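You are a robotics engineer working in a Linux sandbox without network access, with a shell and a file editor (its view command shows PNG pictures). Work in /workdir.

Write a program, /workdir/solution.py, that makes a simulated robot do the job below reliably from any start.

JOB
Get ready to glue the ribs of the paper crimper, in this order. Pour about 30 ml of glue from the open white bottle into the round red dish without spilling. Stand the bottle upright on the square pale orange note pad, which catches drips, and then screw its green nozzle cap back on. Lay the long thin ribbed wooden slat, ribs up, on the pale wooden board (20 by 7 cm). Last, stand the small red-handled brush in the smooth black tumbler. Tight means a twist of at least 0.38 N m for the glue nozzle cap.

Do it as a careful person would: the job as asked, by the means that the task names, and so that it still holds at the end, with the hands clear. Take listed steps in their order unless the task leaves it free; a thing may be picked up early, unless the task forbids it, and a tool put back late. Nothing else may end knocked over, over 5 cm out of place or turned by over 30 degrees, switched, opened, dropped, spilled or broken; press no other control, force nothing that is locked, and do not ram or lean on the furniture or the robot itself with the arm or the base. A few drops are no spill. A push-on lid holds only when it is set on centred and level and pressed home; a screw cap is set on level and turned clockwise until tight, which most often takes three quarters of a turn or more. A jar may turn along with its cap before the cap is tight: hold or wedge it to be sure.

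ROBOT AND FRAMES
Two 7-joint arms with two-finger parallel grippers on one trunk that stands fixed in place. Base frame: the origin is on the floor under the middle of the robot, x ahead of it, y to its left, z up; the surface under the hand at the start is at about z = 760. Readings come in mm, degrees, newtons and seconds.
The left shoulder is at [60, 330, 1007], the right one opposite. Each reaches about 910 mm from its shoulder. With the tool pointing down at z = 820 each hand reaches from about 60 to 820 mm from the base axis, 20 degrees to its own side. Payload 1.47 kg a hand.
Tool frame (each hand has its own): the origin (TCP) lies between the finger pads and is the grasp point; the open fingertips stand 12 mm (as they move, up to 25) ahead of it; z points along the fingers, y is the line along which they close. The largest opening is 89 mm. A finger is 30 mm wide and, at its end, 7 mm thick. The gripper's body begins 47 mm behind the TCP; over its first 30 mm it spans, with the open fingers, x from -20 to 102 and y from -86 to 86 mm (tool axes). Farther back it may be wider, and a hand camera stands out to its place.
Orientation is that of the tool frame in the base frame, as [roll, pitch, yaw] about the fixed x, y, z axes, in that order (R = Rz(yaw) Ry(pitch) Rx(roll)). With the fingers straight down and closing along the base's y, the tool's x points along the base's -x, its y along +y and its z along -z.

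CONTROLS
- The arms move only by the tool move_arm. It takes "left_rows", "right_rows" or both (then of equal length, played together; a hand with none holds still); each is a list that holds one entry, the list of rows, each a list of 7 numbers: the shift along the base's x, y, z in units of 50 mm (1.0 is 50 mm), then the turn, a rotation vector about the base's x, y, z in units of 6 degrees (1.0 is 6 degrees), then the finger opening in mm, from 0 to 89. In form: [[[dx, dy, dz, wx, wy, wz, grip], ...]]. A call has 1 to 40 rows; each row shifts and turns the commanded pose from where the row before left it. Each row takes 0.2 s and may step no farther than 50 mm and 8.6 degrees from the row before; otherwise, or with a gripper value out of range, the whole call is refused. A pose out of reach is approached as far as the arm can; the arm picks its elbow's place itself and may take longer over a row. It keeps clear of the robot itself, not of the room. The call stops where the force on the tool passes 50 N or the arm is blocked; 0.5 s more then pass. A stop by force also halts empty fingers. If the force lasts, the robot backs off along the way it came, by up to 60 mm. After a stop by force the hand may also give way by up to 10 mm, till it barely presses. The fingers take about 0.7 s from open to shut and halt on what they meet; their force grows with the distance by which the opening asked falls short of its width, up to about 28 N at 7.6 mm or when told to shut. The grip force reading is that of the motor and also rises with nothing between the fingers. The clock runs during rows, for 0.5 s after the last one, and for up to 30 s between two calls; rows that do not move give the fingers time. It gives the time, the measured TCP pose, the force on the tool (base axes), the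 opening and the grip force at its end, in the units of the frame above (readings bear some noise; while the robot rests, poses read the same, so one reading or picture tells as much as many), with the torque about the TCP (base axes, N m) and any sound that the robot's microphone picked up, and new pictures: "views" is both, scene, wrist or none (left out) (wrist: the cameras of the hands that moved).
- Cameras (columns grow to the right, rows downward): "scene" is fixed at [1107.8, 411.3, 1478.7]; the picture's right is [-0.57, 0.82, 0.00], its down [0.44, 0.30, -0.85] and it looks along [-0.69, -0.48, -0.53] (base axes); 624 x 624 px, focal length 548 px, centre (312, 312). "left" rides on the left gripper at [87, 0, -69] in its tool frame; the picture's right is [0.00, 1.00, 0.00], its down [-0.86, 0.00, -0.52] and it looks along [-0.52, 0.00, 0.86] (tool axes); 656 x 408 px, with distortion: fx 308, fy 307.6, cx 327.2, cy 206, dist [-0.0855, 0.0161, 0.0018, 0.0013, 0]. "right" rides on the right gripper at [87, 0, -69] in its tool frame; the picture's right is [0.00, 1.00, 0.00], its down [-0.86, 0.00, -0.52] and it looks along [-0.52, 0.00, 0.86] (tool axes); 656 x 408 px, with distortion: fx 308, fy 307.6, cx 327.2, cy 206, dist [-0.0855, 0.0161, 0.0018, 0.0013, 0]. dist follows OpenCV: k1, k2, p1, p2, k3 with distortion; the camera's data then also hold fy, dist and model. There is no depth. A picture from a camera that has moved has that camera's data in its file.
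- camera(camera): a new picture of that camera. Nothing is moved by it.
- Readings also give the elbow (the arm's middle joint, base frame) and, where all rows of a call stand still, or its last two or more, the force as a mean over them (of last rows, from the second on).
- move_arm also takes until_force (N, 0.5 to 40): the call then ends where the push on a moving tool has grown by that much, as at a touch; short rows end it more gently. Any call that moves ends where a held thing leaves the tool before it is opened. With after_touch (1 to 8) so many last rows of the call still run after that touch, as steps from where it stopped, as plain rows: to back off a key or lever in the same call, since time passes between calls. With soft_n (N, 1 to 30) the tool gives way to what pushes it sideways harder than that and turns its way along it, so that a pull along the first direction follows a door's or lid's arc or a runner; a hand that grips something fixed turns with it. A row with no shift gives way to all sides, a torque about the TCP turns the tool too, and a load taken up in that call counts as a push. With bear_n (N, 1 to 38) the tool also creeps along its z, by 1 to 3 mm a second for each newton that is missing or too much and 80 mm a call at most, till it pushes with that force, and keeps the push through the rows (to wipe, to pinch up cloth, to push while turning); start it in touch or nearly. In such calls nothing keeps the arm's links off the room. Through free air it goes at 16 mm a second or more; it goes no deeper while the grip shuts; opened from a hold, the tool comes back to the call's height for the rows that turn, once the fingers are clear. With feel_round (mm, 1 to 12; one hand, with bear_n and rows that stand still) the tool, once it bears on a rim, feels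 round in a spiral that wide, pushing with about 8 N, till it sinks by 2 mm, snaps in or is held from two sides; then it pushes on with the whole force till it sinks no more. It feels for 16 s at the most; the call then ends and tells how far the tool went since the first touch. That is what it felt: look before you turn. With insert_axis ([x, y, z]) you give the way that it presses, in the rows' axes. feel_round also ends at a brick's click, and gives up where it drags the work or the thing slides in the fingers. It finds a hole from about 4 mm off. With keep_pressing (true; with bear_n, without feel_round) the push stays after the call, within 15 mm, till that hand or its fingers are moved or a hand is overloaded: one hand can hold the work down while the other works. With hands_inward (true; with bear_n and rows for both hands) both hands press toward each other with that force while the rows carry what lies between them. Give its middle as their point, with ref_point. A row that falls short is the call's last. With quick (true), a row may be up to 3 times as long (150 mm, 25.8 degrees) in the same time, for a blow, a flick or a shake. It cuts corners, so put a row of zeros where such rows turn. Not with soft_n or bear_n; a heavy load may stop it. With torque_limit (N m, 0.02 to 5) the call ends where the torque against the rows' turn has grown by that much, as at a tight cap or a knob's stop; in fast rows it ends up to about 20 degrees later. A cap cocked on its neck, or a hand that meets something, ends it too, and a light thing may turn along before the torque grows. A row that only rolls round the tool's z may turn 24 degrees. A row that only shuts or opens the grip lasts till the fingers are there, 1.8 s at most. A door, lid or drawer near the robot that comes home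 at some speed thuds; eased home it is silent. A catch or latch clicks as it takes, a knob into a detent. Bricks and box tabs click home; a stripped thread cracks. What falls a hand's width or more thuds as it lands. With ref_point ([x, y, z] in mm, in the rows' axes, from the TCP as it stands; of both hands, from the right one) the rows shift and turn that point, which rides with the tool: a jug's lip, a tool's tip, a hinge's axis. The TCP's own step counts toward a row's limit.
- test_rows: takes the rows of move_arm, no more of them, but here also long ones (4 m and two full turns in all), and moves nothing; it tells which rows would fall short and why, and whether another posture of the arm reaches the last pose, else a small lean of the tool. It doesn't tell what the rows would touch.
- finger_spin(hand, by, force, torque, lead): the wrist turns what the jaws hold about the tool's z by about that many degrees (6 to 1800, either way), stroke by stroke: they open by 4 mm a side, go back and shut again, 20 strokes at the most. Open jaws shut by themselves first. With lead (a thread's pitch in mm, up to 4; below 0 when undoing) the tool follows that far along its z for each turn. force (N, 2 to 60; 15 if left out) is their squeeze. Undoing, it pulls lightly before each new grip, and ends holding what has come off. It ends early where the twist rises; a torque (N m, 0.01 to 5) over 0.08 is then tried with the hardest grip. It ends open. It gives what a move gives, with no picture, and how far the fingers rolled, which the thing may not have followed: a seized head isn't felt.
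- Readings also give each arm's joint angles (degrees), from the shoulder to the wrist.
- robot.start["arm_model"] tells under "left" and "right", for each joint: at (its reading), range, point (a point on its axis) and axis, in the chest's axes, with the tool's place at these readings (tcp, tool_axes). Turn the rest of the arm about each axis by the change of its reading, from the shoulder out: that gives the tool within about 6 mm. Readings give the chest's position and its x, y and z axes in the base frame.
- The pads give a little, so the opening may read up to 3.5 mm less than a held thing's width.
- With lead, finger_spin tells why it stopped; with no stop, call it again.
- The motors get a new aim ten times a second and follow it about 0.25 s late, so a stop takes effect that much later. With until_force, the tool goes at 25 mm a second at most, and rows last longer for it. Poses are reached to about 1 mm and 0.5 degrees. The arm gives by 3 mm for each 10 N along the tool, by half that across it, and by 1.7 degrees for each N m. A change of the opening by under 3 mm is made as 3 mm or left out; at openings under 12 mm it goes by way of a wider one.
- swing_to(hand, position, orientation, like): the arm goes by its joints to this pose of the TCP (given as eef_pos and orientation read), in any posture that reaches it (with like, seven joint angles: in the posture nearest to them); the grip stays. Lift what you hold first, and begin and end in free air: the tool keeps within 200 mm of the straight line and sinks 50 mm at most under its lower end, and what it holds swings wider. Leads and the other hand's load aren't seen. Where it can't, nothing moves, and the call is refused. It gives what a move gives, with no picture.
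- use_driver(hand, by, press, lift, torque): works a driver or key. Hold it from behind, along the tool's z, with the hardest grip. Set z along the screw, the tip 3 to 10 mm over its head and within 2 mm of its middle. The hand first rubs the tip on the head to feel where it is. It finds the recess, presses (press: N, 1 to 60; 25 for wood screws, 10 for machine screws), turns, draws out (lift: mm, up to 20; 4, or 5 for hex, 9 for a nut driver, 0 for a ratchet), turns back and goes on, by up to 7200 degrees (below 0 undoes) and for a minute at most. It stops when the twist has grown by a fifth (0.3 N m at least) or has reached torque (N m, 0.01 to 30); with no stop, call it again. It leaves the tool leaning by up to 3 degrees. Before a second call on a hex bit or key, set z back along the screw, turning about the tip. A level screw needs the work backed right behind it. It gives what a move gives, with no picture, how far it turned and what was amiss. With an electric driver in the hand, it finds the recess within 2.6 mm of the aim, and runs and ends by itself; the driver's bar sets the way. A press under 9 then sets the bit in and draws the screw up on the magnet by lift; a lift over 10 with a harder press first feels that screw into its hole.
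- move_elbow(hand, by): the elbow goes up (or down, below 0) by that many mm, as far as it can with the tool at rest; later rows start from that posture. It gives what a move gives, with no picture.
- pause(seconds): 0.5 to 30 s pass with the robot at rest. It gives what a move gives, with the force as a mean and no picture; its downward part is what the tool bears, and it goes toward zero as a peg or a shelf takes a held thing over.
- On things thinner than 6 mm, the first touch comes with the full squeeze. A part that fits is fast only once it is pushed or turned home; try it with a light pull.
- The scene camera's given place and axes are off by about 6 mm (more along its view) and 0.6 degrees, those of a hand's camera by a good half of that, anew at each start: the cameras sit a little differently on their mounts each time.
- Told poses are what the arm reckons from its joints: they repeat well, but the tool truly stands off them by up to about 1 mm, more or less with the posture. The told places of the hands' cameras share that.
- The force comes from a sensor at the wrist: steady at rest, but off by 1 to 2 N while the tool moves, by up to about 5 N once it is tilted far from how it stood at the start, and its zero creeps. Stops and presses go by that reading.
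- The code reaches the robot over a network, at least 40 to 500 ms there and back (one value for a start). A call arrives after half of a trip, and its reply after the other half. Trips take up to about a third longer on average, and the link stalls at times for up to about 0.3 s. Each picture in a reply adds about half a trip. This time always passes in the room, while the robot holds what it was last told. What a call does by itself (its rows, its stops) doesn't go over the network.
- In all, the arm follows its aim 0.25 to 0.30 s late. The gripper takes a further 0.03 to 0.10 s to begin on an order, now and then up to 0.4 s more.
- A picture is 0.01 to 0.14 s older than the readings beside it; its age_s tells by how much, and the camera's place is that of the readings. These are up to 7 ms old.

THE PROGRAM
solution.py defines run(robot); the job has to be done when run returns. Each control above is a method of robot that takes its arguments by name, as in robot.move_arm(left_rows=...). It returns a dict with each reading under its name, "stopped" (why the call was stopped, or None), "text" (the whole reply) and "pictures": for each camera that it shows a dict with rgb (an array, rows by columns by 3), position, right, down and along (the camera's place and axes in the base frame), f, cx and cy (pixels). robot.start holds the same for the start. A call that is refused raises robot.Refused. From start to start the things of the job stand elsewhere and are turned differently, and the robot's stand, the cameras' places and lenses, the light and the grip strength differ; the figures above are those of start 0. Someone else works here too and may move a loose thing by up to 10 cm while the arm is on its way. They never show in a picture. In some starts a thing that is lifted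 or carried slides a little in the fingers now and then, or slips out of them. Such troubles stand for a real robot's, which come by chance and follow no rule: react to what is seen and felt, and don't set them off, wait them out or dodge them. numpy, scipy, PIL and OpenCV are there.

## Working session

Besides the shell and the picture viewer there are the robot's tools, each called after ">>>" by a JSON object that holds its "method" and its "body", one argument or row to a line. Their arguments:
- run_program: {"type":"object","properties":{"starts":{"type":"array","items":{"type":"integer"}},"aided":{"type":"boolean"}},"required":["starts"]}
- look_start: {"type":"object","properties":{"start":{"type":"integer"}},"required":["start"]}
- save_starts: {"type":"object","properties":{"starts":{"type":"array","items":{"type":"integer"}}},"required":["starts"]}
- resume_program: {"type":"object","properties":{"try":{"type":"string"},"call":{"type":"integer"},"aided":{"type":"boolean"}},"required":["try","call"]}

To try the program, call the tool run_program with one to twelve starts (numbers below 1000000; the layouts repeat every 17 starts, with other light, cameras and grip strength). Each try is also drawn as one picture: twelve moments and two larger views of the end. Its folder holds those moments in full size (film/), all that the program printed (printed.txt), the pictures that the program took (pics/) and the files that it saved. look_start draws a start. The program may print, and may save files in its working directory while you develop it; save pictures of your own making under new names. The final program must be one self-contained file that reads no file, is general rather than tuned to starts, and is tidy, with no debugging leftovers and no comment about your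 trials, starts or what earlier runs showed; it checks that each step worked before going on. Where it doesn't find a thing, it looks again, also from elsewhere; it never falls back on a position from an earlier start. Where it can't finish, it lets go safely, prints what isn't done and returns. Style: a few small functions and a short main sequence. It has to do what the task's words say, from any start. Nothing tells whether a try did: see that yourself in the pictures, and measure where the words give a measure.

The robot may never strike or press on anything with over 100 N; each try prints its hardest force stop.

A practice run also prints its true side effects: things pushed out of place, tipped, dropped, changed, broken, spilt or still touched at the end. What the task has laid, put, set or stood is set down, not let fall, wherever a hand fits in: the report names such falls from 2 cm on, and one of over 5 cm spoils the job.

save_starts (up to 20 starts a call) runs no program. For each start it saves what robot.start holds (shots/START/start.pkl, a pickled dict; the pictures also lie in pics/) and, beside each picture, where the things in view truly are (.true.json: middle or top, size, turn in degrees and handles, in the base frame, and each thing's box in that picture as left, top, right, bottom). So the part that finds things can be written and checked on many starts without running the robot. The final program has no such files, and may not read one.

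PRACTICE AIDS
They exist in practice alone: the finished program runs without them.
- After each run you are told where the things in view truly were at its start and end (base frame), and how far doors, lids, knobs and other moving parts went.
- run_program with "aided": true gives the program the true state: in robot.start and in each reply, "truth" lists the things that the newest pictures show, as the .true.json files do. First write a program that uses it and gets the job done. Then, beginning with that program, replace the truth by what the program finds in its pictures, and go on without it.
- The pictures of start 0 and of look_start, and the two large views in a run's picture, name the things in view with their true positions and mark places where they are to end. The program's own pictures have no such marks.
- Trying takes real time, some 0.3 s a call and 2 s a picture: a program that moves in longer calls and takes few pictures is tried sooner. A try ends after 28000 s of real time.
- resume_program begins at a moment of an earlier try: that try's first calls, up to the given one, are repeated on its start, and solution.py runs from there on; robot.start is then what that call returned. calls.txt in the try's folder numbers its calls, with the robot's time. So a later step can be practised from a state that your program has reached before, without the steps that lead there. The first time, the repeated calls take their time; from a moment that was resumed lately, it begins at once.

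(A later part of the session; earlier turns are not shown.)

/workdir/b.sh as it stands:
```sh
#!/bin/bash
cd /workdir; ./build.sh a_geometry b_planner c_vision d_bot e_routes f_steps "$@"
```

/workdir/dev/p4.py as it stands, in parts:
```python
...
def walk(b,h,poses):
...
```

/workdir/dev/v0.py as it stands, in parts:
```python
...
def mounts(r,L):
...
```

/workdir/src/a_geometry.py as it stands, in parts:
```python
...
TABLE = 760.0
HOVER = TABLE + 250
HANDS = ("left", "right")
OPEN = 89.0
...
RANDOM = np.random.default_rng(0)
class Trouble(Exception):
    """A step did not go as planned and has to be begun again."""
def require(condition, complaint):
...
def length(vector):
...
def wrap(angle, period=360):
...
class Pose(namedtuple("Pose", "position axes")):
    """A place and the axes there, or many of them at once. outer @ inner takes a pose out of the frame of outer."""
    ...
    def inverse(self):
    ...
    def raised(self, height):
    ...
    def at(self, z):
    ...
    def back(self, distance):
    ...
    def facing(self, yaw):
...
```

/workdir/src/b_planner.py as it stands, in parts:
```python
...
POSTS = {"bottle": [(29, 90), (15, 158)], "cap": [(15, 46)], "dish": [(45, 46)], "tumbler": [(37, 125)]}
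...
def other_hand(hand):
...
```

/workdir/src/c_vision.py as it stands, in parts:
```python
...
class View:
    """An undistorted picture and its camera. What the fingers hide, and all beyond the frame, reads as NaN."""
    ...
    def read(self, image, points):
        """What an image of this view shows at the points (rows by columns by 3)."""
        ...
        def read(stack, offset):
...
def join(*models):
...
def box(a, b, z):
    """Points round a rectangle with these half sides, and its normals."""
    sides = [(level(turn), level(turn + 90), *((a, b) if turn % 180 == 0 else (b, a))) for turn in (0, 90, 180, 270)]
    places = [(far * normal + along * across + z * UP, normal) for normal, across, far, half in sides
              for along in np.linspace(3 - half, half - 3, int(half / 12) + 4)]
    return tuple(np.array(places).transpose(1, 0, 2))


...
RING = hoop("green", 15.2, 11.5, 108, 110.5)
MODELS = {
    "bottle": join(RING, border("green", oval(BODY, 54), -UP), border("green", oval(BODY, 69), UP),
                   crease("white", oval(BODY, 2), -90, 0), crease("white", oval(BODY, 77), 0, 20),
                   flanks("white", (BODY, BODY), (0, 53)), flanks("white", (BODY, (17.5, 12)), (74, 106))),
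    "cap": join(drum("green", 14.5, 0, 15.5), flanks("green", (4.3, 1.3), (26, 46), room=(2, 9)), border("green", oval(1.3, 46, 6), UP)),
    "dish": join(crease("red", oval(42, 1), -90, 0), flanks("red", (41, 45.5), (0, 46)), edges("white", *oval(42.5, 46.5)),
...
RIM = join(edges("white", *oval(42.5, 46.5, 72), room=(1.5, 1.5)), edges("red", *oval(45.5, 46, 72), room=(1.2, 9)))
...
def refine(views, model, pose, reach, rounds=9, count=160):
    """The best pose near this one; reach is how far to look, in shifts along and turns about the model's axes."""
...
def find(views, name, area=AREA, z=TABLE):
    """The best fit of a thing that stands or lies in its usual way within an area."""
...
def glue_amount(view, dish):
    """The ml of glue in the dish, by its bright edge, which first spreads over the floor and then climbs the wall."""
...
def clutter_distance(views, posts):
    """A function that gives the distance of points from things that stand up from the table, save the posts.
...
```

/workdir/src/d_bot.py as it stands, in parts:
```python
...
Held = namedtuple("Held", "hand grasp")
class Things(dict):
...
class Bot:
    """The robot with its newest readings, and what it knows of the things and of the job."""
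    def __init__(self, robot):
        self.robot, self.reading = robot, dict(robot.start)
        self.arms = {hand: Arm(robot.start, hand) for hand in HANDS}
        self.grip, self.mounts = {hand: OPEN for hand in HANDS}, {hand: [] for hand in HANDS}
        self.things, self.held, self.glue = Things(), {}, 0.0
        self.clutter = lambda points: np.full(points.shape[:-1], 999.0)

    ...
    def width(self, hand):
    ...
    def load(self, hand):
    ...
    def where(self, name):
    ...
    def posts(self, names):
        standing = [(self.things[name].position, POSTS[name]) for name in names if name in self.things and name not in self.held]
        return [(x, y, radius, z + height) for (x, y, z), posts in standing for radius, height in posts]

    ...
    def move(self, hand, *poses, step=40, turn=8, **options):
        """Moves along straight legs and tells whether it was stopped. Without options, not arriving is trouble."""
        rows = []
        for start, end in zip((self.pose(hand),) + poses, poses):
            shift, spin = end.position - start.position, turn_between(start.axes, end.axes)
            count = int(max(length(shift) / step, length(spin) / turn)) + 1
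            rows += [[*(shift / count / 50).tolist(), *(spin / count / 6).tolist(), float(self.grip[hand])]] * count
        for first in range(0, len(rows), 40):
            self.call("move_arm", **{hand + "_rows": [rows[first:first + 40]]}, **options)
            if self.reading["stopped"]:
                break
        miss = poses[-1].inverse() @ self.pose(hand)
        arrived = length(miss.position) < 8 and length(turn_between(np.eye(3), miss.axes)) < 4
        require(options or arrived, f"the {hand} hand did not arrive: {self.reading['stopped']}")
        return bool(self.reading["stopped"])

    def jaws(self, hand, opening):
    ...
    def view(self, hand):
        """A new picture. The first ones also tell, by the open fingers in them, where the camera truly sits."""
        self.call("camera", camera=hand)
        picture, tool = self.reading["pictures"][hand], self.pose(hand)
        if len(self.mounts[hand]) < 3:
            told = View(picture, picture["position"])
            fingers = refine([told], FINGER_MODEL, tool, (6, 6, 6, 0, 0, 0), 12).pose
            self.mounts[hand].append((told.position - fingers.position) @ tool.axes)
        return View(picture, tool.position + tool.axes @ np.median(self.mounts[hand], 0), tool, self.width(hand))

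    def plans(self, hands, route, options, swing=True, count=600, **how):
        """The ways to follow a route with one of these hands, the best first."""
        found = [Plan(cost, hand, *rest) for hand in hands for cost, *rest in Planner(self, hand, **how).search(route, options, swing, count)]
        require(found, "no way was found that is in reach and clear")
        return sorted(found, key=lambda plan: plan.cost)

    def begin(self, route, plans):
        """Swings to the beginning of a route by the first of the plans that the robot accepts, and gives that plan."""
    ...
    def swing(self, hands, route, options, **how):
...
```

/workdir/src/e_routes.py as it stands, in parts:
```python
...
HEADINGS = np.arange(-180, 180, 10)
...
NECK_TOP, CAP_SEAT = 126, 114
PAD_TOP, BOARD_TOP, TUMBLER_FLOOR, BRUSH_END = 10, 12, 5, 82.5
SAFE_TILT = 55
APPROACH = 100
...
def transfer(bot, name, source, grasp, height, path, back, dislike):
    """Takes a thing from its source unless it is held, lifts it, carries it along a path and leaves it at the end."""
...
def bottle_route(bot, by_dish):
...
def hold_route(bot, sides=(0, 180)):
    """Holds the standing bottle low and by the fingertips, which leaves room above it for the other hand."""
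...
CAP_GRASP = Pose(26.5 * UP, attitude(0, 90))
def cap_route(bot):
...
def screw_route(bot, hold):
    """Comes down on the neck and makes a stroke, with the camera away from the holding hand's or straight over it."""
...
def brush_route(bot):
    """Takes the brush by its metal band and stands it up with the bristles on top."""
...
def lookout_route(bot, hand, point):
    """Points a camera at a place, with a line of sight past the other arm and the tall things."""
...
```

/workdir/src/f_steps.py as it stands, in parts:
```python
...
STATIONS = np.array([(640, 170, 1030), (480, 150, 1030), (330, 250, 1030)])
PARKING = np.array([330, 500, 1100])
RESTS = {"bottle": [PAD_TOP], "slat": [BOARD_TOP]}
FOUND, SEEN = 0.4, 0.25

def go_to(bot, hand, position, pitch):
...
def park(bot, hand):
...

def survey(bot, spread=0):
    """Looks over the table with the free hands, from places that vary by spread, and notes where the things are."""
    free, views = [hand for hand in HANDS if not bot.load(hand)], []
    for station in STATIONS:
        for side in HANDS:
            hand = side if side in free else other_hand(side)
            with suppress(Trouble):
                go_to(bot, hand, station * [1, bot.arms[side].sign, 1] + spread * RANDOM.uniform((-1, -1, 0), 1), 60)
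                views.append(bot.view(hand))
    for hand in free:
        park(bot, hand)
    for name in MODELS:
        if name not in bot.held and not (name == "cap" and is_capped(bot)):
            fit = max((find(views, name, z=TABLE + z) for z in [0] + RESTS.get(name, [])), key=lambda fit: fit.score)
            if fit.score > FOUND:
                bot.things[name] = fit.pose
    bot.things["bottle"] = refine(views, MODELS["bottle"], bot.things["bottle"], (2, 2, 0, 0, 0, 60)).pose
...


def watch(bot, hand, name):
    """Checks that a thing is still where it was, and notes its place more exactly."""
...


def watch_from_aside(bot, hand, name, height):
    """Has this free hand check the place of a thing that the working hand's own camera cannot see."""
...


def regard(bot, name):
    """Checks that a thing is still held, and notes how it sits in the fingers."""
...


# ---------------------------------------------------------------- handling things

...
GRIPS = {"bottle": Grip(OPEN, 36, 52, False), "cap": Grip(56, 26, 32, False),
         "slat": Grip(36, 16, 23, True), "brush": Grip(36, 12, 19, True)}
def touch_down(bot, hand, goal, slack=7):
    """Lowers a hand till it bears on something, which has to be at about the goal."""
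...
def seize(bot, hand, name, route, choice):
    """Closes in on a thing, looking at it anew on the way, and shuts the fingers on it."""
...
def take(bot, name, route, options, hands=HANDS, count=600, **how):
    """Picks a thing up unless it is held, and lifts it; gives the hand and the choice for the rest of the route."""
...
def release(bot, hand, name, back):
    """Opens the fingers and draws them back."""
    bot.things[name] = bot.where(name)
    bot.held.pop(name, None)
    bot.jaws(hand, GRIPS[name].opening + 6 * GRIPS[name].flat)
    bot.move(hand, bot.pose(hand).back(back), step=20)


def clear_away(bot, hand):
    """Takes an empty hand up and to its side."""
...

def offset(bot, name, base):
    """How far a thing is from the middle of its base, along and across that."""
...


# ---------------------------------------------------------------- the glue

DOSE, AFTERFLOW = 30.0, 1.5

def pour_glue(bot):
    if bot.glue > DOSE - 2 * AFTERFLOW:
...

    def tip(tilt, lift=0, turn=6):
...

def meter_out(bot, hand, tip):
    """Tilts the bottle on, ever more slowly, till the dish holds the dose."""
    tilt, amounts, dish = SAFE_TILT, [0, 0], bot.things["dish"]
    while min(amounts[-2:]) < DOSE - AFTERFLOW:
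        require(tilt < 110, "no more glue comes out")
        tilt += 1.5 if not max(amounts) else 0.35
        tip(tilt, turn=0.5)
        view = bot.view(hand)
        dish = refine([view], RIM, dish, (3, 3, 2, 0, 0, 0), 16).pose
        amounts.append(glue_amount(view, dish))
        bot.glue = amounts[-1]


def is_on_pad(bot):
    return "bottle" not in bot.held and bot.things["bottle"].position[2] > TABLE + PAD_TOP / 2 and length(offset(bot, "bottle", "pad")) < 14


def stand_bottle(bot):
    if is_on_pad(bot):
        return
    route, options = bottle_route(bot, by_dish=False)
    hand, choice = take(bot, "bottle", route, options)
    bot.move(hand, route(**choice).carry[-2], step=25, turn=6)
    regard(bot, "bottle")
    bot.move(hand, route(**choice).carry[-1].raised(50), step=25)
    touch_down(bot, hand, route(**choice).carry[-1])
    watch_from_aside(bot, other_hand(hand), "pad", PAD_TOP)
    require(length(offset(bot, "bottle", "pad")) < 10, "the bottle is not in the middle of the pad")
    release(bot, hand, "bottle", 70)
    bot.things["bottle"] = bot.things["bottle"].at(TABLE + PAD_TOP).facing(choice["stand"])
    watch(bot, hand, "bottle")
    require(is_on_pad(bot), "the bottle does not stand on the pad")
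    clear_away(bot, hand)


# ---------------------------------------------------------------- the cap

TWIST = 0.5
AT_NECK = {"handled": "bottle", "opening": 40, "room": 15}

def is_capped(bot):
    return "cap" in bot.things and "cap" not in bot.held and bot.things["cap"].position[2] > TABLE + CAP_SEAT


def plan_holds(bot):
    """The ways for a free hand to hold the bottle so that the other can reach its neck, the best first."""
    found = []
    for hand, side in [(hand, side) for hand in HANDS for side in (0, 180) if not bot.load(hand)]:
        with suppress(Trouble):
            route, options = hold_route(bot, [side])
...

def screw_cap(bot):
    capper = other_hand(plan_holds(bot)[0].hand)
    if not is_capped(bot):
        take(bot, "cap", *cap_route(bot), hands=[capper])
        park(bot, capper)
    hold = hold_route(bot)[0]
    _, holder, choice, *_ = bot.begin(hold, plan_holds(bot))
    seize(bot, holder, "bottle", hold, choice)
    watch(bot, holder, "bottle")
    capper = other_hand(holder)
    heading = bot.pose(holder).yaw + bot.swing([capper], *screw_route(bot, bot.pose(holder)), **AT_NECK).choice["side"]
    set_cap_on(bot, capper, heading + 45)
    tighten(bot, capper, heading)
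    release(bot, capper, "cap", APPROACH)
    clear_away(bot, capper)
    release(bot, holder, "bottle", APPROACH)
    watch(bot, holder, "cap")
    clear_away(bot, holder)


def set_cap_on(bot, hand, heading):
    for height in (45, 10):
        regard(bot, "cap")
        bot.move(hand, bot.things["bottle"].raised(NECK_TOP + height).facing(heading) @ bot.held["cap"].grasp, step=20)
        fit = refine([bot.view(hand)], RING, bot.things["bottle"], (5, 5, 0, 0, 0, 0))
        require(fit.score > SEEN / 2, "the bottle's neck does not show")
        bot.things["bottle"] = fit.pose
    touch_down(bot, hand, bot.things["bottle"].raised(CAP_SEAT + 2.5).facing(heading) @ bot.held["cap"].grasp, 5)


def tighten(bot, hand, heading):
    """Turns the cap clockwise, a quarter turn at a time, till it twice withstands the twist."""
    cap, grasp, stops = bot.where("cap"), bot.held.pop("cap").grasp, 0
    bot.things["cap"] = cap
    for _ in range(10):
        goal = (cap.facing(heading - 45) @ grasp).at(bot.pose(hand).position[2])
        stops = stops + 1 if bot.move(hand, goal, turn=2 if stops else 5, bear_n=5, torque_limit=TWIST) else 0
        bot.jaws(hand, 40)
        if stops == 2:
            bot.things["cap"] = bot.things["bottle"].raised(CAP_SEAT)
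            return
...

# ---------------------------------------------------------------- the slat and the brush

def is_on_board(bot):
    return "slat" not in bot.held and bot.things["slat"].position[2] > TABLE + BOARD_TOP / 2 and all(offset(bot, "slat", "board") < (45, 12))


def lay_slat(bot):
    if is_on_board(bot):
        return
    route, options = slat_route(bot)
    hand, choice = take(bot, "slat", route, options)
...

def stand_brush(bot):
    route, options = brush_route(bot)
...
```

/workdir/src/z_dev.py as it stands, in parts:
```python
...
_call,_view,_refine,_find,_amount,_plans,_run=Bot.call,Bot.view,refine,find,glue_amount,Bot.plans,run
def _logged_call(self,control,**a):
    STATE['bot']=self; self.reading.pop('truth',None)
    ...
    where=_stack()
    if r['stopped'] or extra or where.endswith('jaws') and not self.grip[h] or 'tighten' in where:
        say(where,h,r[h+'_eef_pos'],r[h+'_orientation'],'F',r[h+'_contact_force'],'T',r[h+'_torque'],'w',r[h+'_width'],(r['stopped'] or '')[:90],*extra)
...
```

```bash
cd /workdir && cp -r src old/src_v2 && python - <<'E'
def sub(path, *pairs):
    s=open(path).read()
    for a,b in pairs:
        assert s.count(a)==1,(path,a,s.count(a))
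        s=s.replace(a,b)
    open(path,'w').write(s)
sub('src/d_bot.py',
 ('''        self.things, self.held, self.glue = Things(), {}, 0.0
''','''        self.things, self.held = Things(), {}
        self.glue, self.cap_turn, self.tight = 0.0, 0.0, False
'''),
 ('''        return [(x, y, radius, z + height) for (x, y, z), posts in standing for radius, height in posts]''',
  '''        return [(x, y, radius, z + height) for (x, y, z), posts in standing for radius, height in posts if z < TABLE + 50]'''),
 ('''        """Moves along straight legs and tells whether it was stopped. Without options, not arriving is trouble."""''',
  '''        """Moves along straight legs and tells why it was stopped, if it was. Without options, it has to arrive."""'''),
 ('''        require(options or arrived, f"the {hand} hand did not arrive: {self.reading['stopped']}")
        return bool(self.reading["stopped"])''','''        stop = self.reading["stopped"] or ""
        require("left the tool" not in stop, f"the {hand} hand has lost what it held")
        require(options or arrived, f"the {hand} hand did not arrive {stop}")
        return stop'''),
 ('''        return View(picture, tool.position + tool.axes @ np.median(self.mounts[hand], 0), tool, self.width(hand))''',
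  '''        position = tool.position + tool.axes @ np.median(self.mounts[hand], 0)
        return View(picture, position) if self.load(hand) else View(picture, position, tool, self.width(hand))'''),
)
sub('src/c_vision.py',
 ('''np.linspace(3 - half, half - 3, int(half / 12) + 4)]''','''np.linspace(3 - half, half - 3, int(half / 12) + 7)]'''))
s=open('src/f_steps.py').read()
def cut(s,start,end,new):
    i=s.index(start); j=s.index(end,i) if end else len(s)
    return s[:i]+new+s[j:]
s=s.replace('''RESTS = {"bottle": [PAD_TOP], "slat": [BOARD_TOP]}
''','''BASES = {"bottle": ("pad", PAD_TOP, (36, 36)), "cap": ("bottle", CAP_SEAT, (6, 6)), "slat": ("board", BOARD_TOP, (100, 30))}
''')
s=cut(s,'def survey(','def watch(','''def offset(pose, base):
    """How far a pose is from the middle of a base, along and across that."""
    return abs((base.inverse() @ pose).position[:2])


def locate(bot, views, name):
    """Notes where a thing is: on the base where it belongs, or else on the table."""
    if name in BASES and BASES[name][0] in bot.things.keys() - bot.held.keys():
        base, height, extent = bot.things[BASES[name][0]], *BASES[name][1:]
        fit = find(views, name, base.position[:2, None] + [-50, 50], base.position[2] + height)
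        if fit.score > FOUND and all(offset(fit.pose, base) < extent):
            bot.things[name] = fit.pose
            return
    fit = find(views, name)
    if fit.score > FOUND:
        bot.things[name] = fit.pose


def survey(bot, spread):
    """Looks over the table with the free hands, from places that vary by spread, and notes where the things are."""
    free, views = [hand for hand in HANDS if not bot.load(hand)], []
    for station in STATIONS:
        for side in HANDS:
            hand = side if side in free else other_hand(side)
            with suppress(Trouble):
                go_to(bot, hand, station * [1, bot.arms[side].sign, 1] + spread * RANDOM.uniform((-1, -1, 0), 1), 60)
                views.append(bot.view(hand))
    for hand in free:
        park(bot, hand)
    for name in ("pad", "board", "dish", "tumbler", "bottle", "cap", "slat", "brush"):
        if name not in bot.held:
            locate(bot, views, name)
    if "bottle" not in bot.held:
        bot.things["bottle"] = refine(views, MODELS["bottle"], bot.things["bottle"], (2, 2, 0, 0, 0, 60)).pose
    bot.clutter = clutter_distance(views, bot.posts(POSTS))


''')
s=cut(s,'def watch_from_aside(','def regard(','''def stand_by(bot, hand, point):
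    """Brings a free hand to where it sees a place that the working hand's own camera cannot see."""
    bot.swing([hand], *lookout_route(bot, hand, point), count=400)


''')
s=cut(s,'def offset(bot, name, base)','# ---------------------------------------------------------------- the glue','''def put_back(bot, name):
    """Sets a thing down where it was taken from."""
    def route(turn):
        goal = bot.things[name].facing(bot.things[name].yaw + turn)
        return transfer(bot, name, None, None, 200, [goal.at(TABLE + 200), goal], 70, abs(turn) / 90)
    hand, choice = take(bot, name, route, {"turn": HEADINGS})
    bot.move(hand, route(**choice).carry[-2], route(**choice).carry[-1].raised(40), step=25, turn=6)
    touch_down(bot, hand, route(**choice).carry[-1], 12)
    release(bot, hand, name, 70)
    clear_away(bot, hand)


def rests_on_base(bot, name, extent):
    """Whether a thing is on top of its base, and this near the middle of that."""
    if name in bot.held or name not in bot.things or BASES[name][0] not in bot.things:
        return False
    pose, base, height = bot.things[name], bot.things[BASES[name][0]], BASES[name][1]
    return abs(pose.position[2] - base.position[2] - height) < 5 and all(offset(pose, base) < extent)


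''')
s=cut(s,'def pour_glue(','    route, options','''def is_poured(bot):
    return bot.glue > DOSE - AFTERFLOW


def pour_glue(bot):
''')
s=cut(s,'def meter_out(','# ---------------------------------------------------------------- the cap','''def meter_out(bot, hand, tip):
    """Tilts the bottle on, slowly once the glue runs, till the dish holds the dose."""
    tilt, amounts, dish = SAFE_TILT, [0, 0], bot.things["dish"]
    while not is_poured(bot):
        require(tilt < 110, "no more glue comes out")
        tilt += 0.4 if bot.glue > 6 else 1.5
        tip(tilt, turn=0.5)
        view = bot.view(hand)
        dish = refine([view], RIM, dish, (3, 3, 2, 0, 0, 0), 16).pose
        amounts.append(glue_amount(view, dish))
        bot.glue = np.median(amounts[-3:])


def is_on_pad(bot):
    return rests_on_base(bot, "bottle", 16)


def stand_bottle(bot):
    route, options = bottle_route(bot, by_dish=False)
    hand, choice = take(bot, "bottle", route, options)
    helper = other_hand(hand)
    bot.move(hand, route(**choice).carry[-2], route(**choice).carry[-1].raised(60), step=25, turn=6)
    stand_by(bot, helper, bot.things["pad"].raised(PAD_TOP).position)
    watch(bot, helper, "pad")
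    regard(bot, "bottle")
    touch_down(bot, hand, route(**choice).carry[-1])
    watch(bot, helper, "pad")
    require(all(offset(bot.where("bottle"), bot.things["pad"]) < 10), "the bottle is not in the middle of the pad")
    release(bot, hand, "bottle", 70)
    bot.things["bottle"] = bot.things["bottle"].at(TABLE + PAD_TOP).facing(choice["stand"])
    watch(bot, hand, "bottle")
    require(is_on_pad(bot), "the bottle does not stand on the pad")
    park(bot, helper)
    clear_away(bot, hand)


''')
s=cut(s,'def is_capped(','def plan_holds(','''def is_capped(bot):
    return rests_on_base(bot, "cap", 6)


def is_tight(bot):
    return is_capped(bot) and bot.tight


''')
s=cut(s,'def screw_cap(','# ---------------------------------------------------------------- the slat and','''def screw_cap(bot):
    if not is_capped(bot):
        capper = other_hand(plan_holds(bot)[0].hand)
        take(bot, "cap", *cap_route(bot), hands=[capper])
        park(bot, capper)
    hold = hold_route(bot)[0]
    _, holder, choice, *_ = bot.begin(hold, plan_holds(bot))
    seize(bot, holder, "bottle", hold, choice)
    watch(bot, holder, "bottle")
    capper = other_hand(holder)
    heading = bot.pose(holder).yaw + bot.swing([capper], *screw_route(bot, bot.pose(holder)), **AT_NECK).choice["side"]
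    if "cap" in bot.held:
        set_cap_on(bot, capper, heading)
    tighten(bot, capper, heading)
    bot.move(capper, bot.pose(capper).raised(APPROACH), step=20)
    clear_away(bot, capper)
    release(bot, holder, "bottle", APPROACH)
    for name in ("bottle", "cap"):
        watch(bot, holder, name)
    require(is_capped(bot), "the cap is not on the bottle")
    clear_away(bot, holder)


def sight_cap(bot, hand):
    """Notes the places of neck and cap. The views of both hands are first made to agree on the ring at the neck."""
    views = bot.view(hand), bot.view(other_hand(hand))
    own, other = (refine([view], RING, bot.things["bottle"], (5, 5, 0, 0, 0, 0)) for view in views)
    require(min(own.score, other.score) > SEEN / 2, "the bottle's neck does not show")
    views[1].position += own.pose.position - other.pose.position
    bot.things["bottle"] = own.pose
    regard(bot, "cap", views)


def set_cap_on(bot, hand, heading):
    """Lowers the cap over the neck, feeling round if it lands on the rim, and lets it rest there."""
    def over_neck(height):
        return bot.things["bottle"].raised(height).facing(heading) @ bot.held["cap"].grasp

    def is_seated():
        return bot.where("cap").position[2] - bot.things["bottle"].position[2] < (NECK_TOP + CAP_SEAT) / 2

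    for gap in (30, 9, 4):
        bot.move(hand, over_neck(NECK_TOP + gap), step=20)
        sight_cap(bot, hand)
    bot.move(hand, over_neck(NECK_TOP + 3))
    touched = bot.move(hand, over_neck(CAP_SEAT - 3), step=2, until_force=3)
    if not is_seated():
        bot.move(hand, bot.pose(hand), bear_n=8, feel_round=5)
    require(touched and is_seated(), "the cap does not settle on the neck")
    bot.jaws(hand, AT_NECK["opening"])
    del bot.held["cap"]
    bot.cap_turn, bot.tight = 0.0, False


def stroke(bot, hand, heading, angle, pace):
    """Grips the cap, turns it clockwise by the angle or till it resists, and lets go; tells whether it resisted."""
    start, end = (bot.things["cap"].raised(1).facing(heading + way * angle / 2) @ CAP_GRASP for way in (1, -1))
    bot.move(hand, start.at(bot.pose(hand).position[2]), start, step=20)
    bot.jaws(hand, 0)
    require(GRIPS["cap"].least < bot.width(hand) < GRIPS["cap"].most, "the fingers did not close on the cap")
    stop = bot.move(hand, Pose(bot.pose(hand).position, end.axes), turn=pace, bear_n=5, torque_limit=TWIST)
    bot.cap_turn += wrap(start.yaw - bot.pose(hand).yaw)
    bot.jaws(hand, AT_NECK["opening"])
    return "torque" in stop


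def tighten(bot, hand, heading):
    """Turns the cap on till it twice withstands the twist. If it binds early, it is cocked and is turned back."""
    bot.things["cap"], bot.grip[hand], stops = bot.things["bottle"].raised(CAP_SEAT), AT_NECK["opening"], 0
    for _ in range(14):
        stops = stops + 1 if stroke(bot, hand, heading, 90, 2 if stops else 5) else 0
        if stops and bot.cap_turn < 100:
            stops = 0
            stroke(bot, hand, heading, -90, 5)
        if stops == 2:
            bot.tight = True
            return
    raise Trouble("the cap does not get tight")


''')
s=cut(s,'def is_on_board(','    route, options = slat','''def is_on_board(bot):
    return rests_on_base(bot, "slat", (45, 12))


def lay_slat(bot):
''')
s=cut(s,'def stand_brush(',None,'''def is_in_tumbler(bot):
    return "brush" in bot.things.keys() - bot.held.keys() and bot.things["brush"].position[2] > TABLE + BRUSH_END / 2


def stand_brush(bot):
    route, options = brush_route(bot)
    hand, choice = take(bot, "brush", route, options, into="tumbler")
    helper = other_hand(hand)
    bot.move(hand, route(**choice).carry[-2], step=30)
    stand_by(bot, helper, bot.things["tumbler"].raised(125).position)
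    watch(bot, helper, "tumbler")
    regard(bot, "brush")
    bot.move(hand, route(**choice).carry[-2])
    touch_down(bot, hand, route(**choice).carry[-1], 10)
    watch(bot, helper, "tumbler")
    require(length(offset(bot.where("brush"), bot.things["tumbler"])) < 25, "the brush is not in the tumbler")
    release(bot, hand, "brush", 50)
    bot.view(helper)
    park(bot, helper)
    clear_away(bot, hand)


# ---------------------------------------------------------------- the job

Step = namedtuple("Step", "do is_done words")
STEPS = [Step(pour_glue, is_poured, "pour the glue into the dish"),
         Step(stand_bottle, is_on_pad, "stand the bottle on the pad"),
         Step(screw_cap, is_tight, "screw the cap on tight"),
         Step(lay_slat, is_on_board, "lay the slat on the board"),
         Step(stand_brush, is_in_tumbler, "stand the brush in the tumbler")]
ROUNDS = 14


def steps_left(bot):
    return [step for step in STEPS if not step.is_done(bot)]


def back_off(bot):
    """Takes the hands out of the work, the higher one first; what they still carry, they keep."""
    for hand in sorted(HANDS, key=lambda hand: -bot.pose(hand).position[2]):
        name, pose = bot.load(hand), bot.pose(hand)
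        if name and bot.width(hand) < GRIPS[name].least:
            del bot.held[name]
        with suppress(Trouble):
            if bot.load(hand):
                bot.move(hand, pose.at(max(pose.position[2], HOVER + 50 * (name == "brush"))), step=25)
                continue
            bot.jaws(hand, np.clip(bot.width(hand) + 16, bot.grip[hand], OPEN))
            if pose.position[2] < HOVER - 10:
                bot.move(hand, pose.back(70), step=20)
            clear_away(bot, hand)


def unload(bot, names):
    """Puts these things back if they are still held."""
    for name in bot.held.keys() & names:
        try:
            put_back(bot, name)
        except Trouble as trouble:
            print(f"Putting the {name} back: {trouble}.")
            back_off(bot)


def run(robot):
    """Looks, does the steps that are left, and looks again, till a look shows that the job is done."""
    bot = Bot(robot)
    for number in range(ROUNDS):
        carried = list(bot.held)
        try:
            survey(bot, min(10 * number, 50))
            if not steps_left(bot):
                print(f"Done, with about {bot.glue + AFTERFLOW:.0f} ml of glue in the dish.")
                return
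            for step in steps_left(bot):
                step.do(bot)
        except Trouble as trouble:
            print(f"Beginning again: {trouble}.")
            back_off(bot)
            unload(bot, carried)
    unload(bot, list(bot.held))
    print("Not done:", "; ".join(step.words for step in steps_left(bot)) or "the last look over the table")
''')
s=cut(s,'def regard(','# ---------------------------------------------------------------- handling','''def regard(bot, name, views=None):
    """Checks that a thing is still held, and notes how it sits in the fingers."""
    hand = bot.held[name].hand
    fit = refine(views or [bot.view(hand)], MODELS[name], bot.where(name), (6, 0, 6, 0, 4, 0), 12)
    require(bot.width(hand) > GRIPS[name].least, f"the {name} has slipped out")
    if fit.score > SEEN:
        bot.held[name] = Held(hand, fit.pose.inverse() @ bot.pose(hand))


''')
s=s.replace('''    bot.things[name] = bot.where(name)
    bot.held.pop(name, None)
''','''    bot.things[name] = bot.where(name)
    bot.held.pop(name, None)
''')
open('src/f_steps.py','w').write(s)
E
cat build.sh; cat dev/fake.py | head -40
```

```text
#!/bin/bash
cd /workdir/src; cat $(for p in "$@"; do echo $p.py; done) > ../solution.py; python -m py_compile ../solution.py && wc -l ../solution.py
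import sys,pickle,json,time
sys.path.insert(0,'/workdir/dev')
import numpy as np
NAMES={'white glue bottle':'bottle','glue nozzle cap':'cap','glue dish':'dish','sticky notes':'pad','three-rib crimper slat':'slat','scrap board':'board','glue brush':'brush','black tumbler':'tumbler'}
def truth(s):
    T={}
    for c in('scene','left','right'):
        for x in json.load(open(f'/workdir/shots/{s}/pics/000_{c}.true.json'))['things']: T[x['name']]=x
    return T
class Robot:
    class Refused(Exception): pass
    def __init__(s,n): s.start=pickle.load(open(f'/workdir/shots/{n}/start.pkl','rb'))
def source(*parts):
    return ''.join(open(f'/workdir/src/{p}.py').read() for p in parts)
```

```bash
cd /workdir && printf '\nDOSE=-5\n' > src/x4.py && sed -i "s/def _logged_call(self,control,\*\*a):/def _logged_call(self,control,**a):/; s/or 'tighten' in where:/or 'stroke' in where and a.get('bear_n') or a.get('feel_round'):/" src/z_dev.py && ./b.sh z_dev x4 && cd dev && export OMP_NUM_THREADS=1 OPENBLAS_NUM_THREADS=1 && python - <<'E'
import ast,builtins
src=open('/workdir/solution.py').read(); t=ast.parse(src)
defined=set(dir(builtins))
for n in ast.walk(t):
    if isinstance(n,(ast.FunctionDef,ast.ClassDef)): defined.add(n.name)
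    if isinstance(n,ast.Name) and isinstance(n.ctx,ast.Store): defined.add(n.id)
    if isinstance(n,ast.arg): defined.add(n.arg)
    if isinstance(n,ast.alias): defined.add((n.asname or n.name).split('.')[0])
    if isinstance(n,ast.ExceptHandler) and n.name: defined.add(n.name)
print('undefined',{n.id for n in ast.walk(t) if isinstance(n,ast.Name) and n.id not in defined})
E
```

```text
1311 ../solution.py
undefined set()
```

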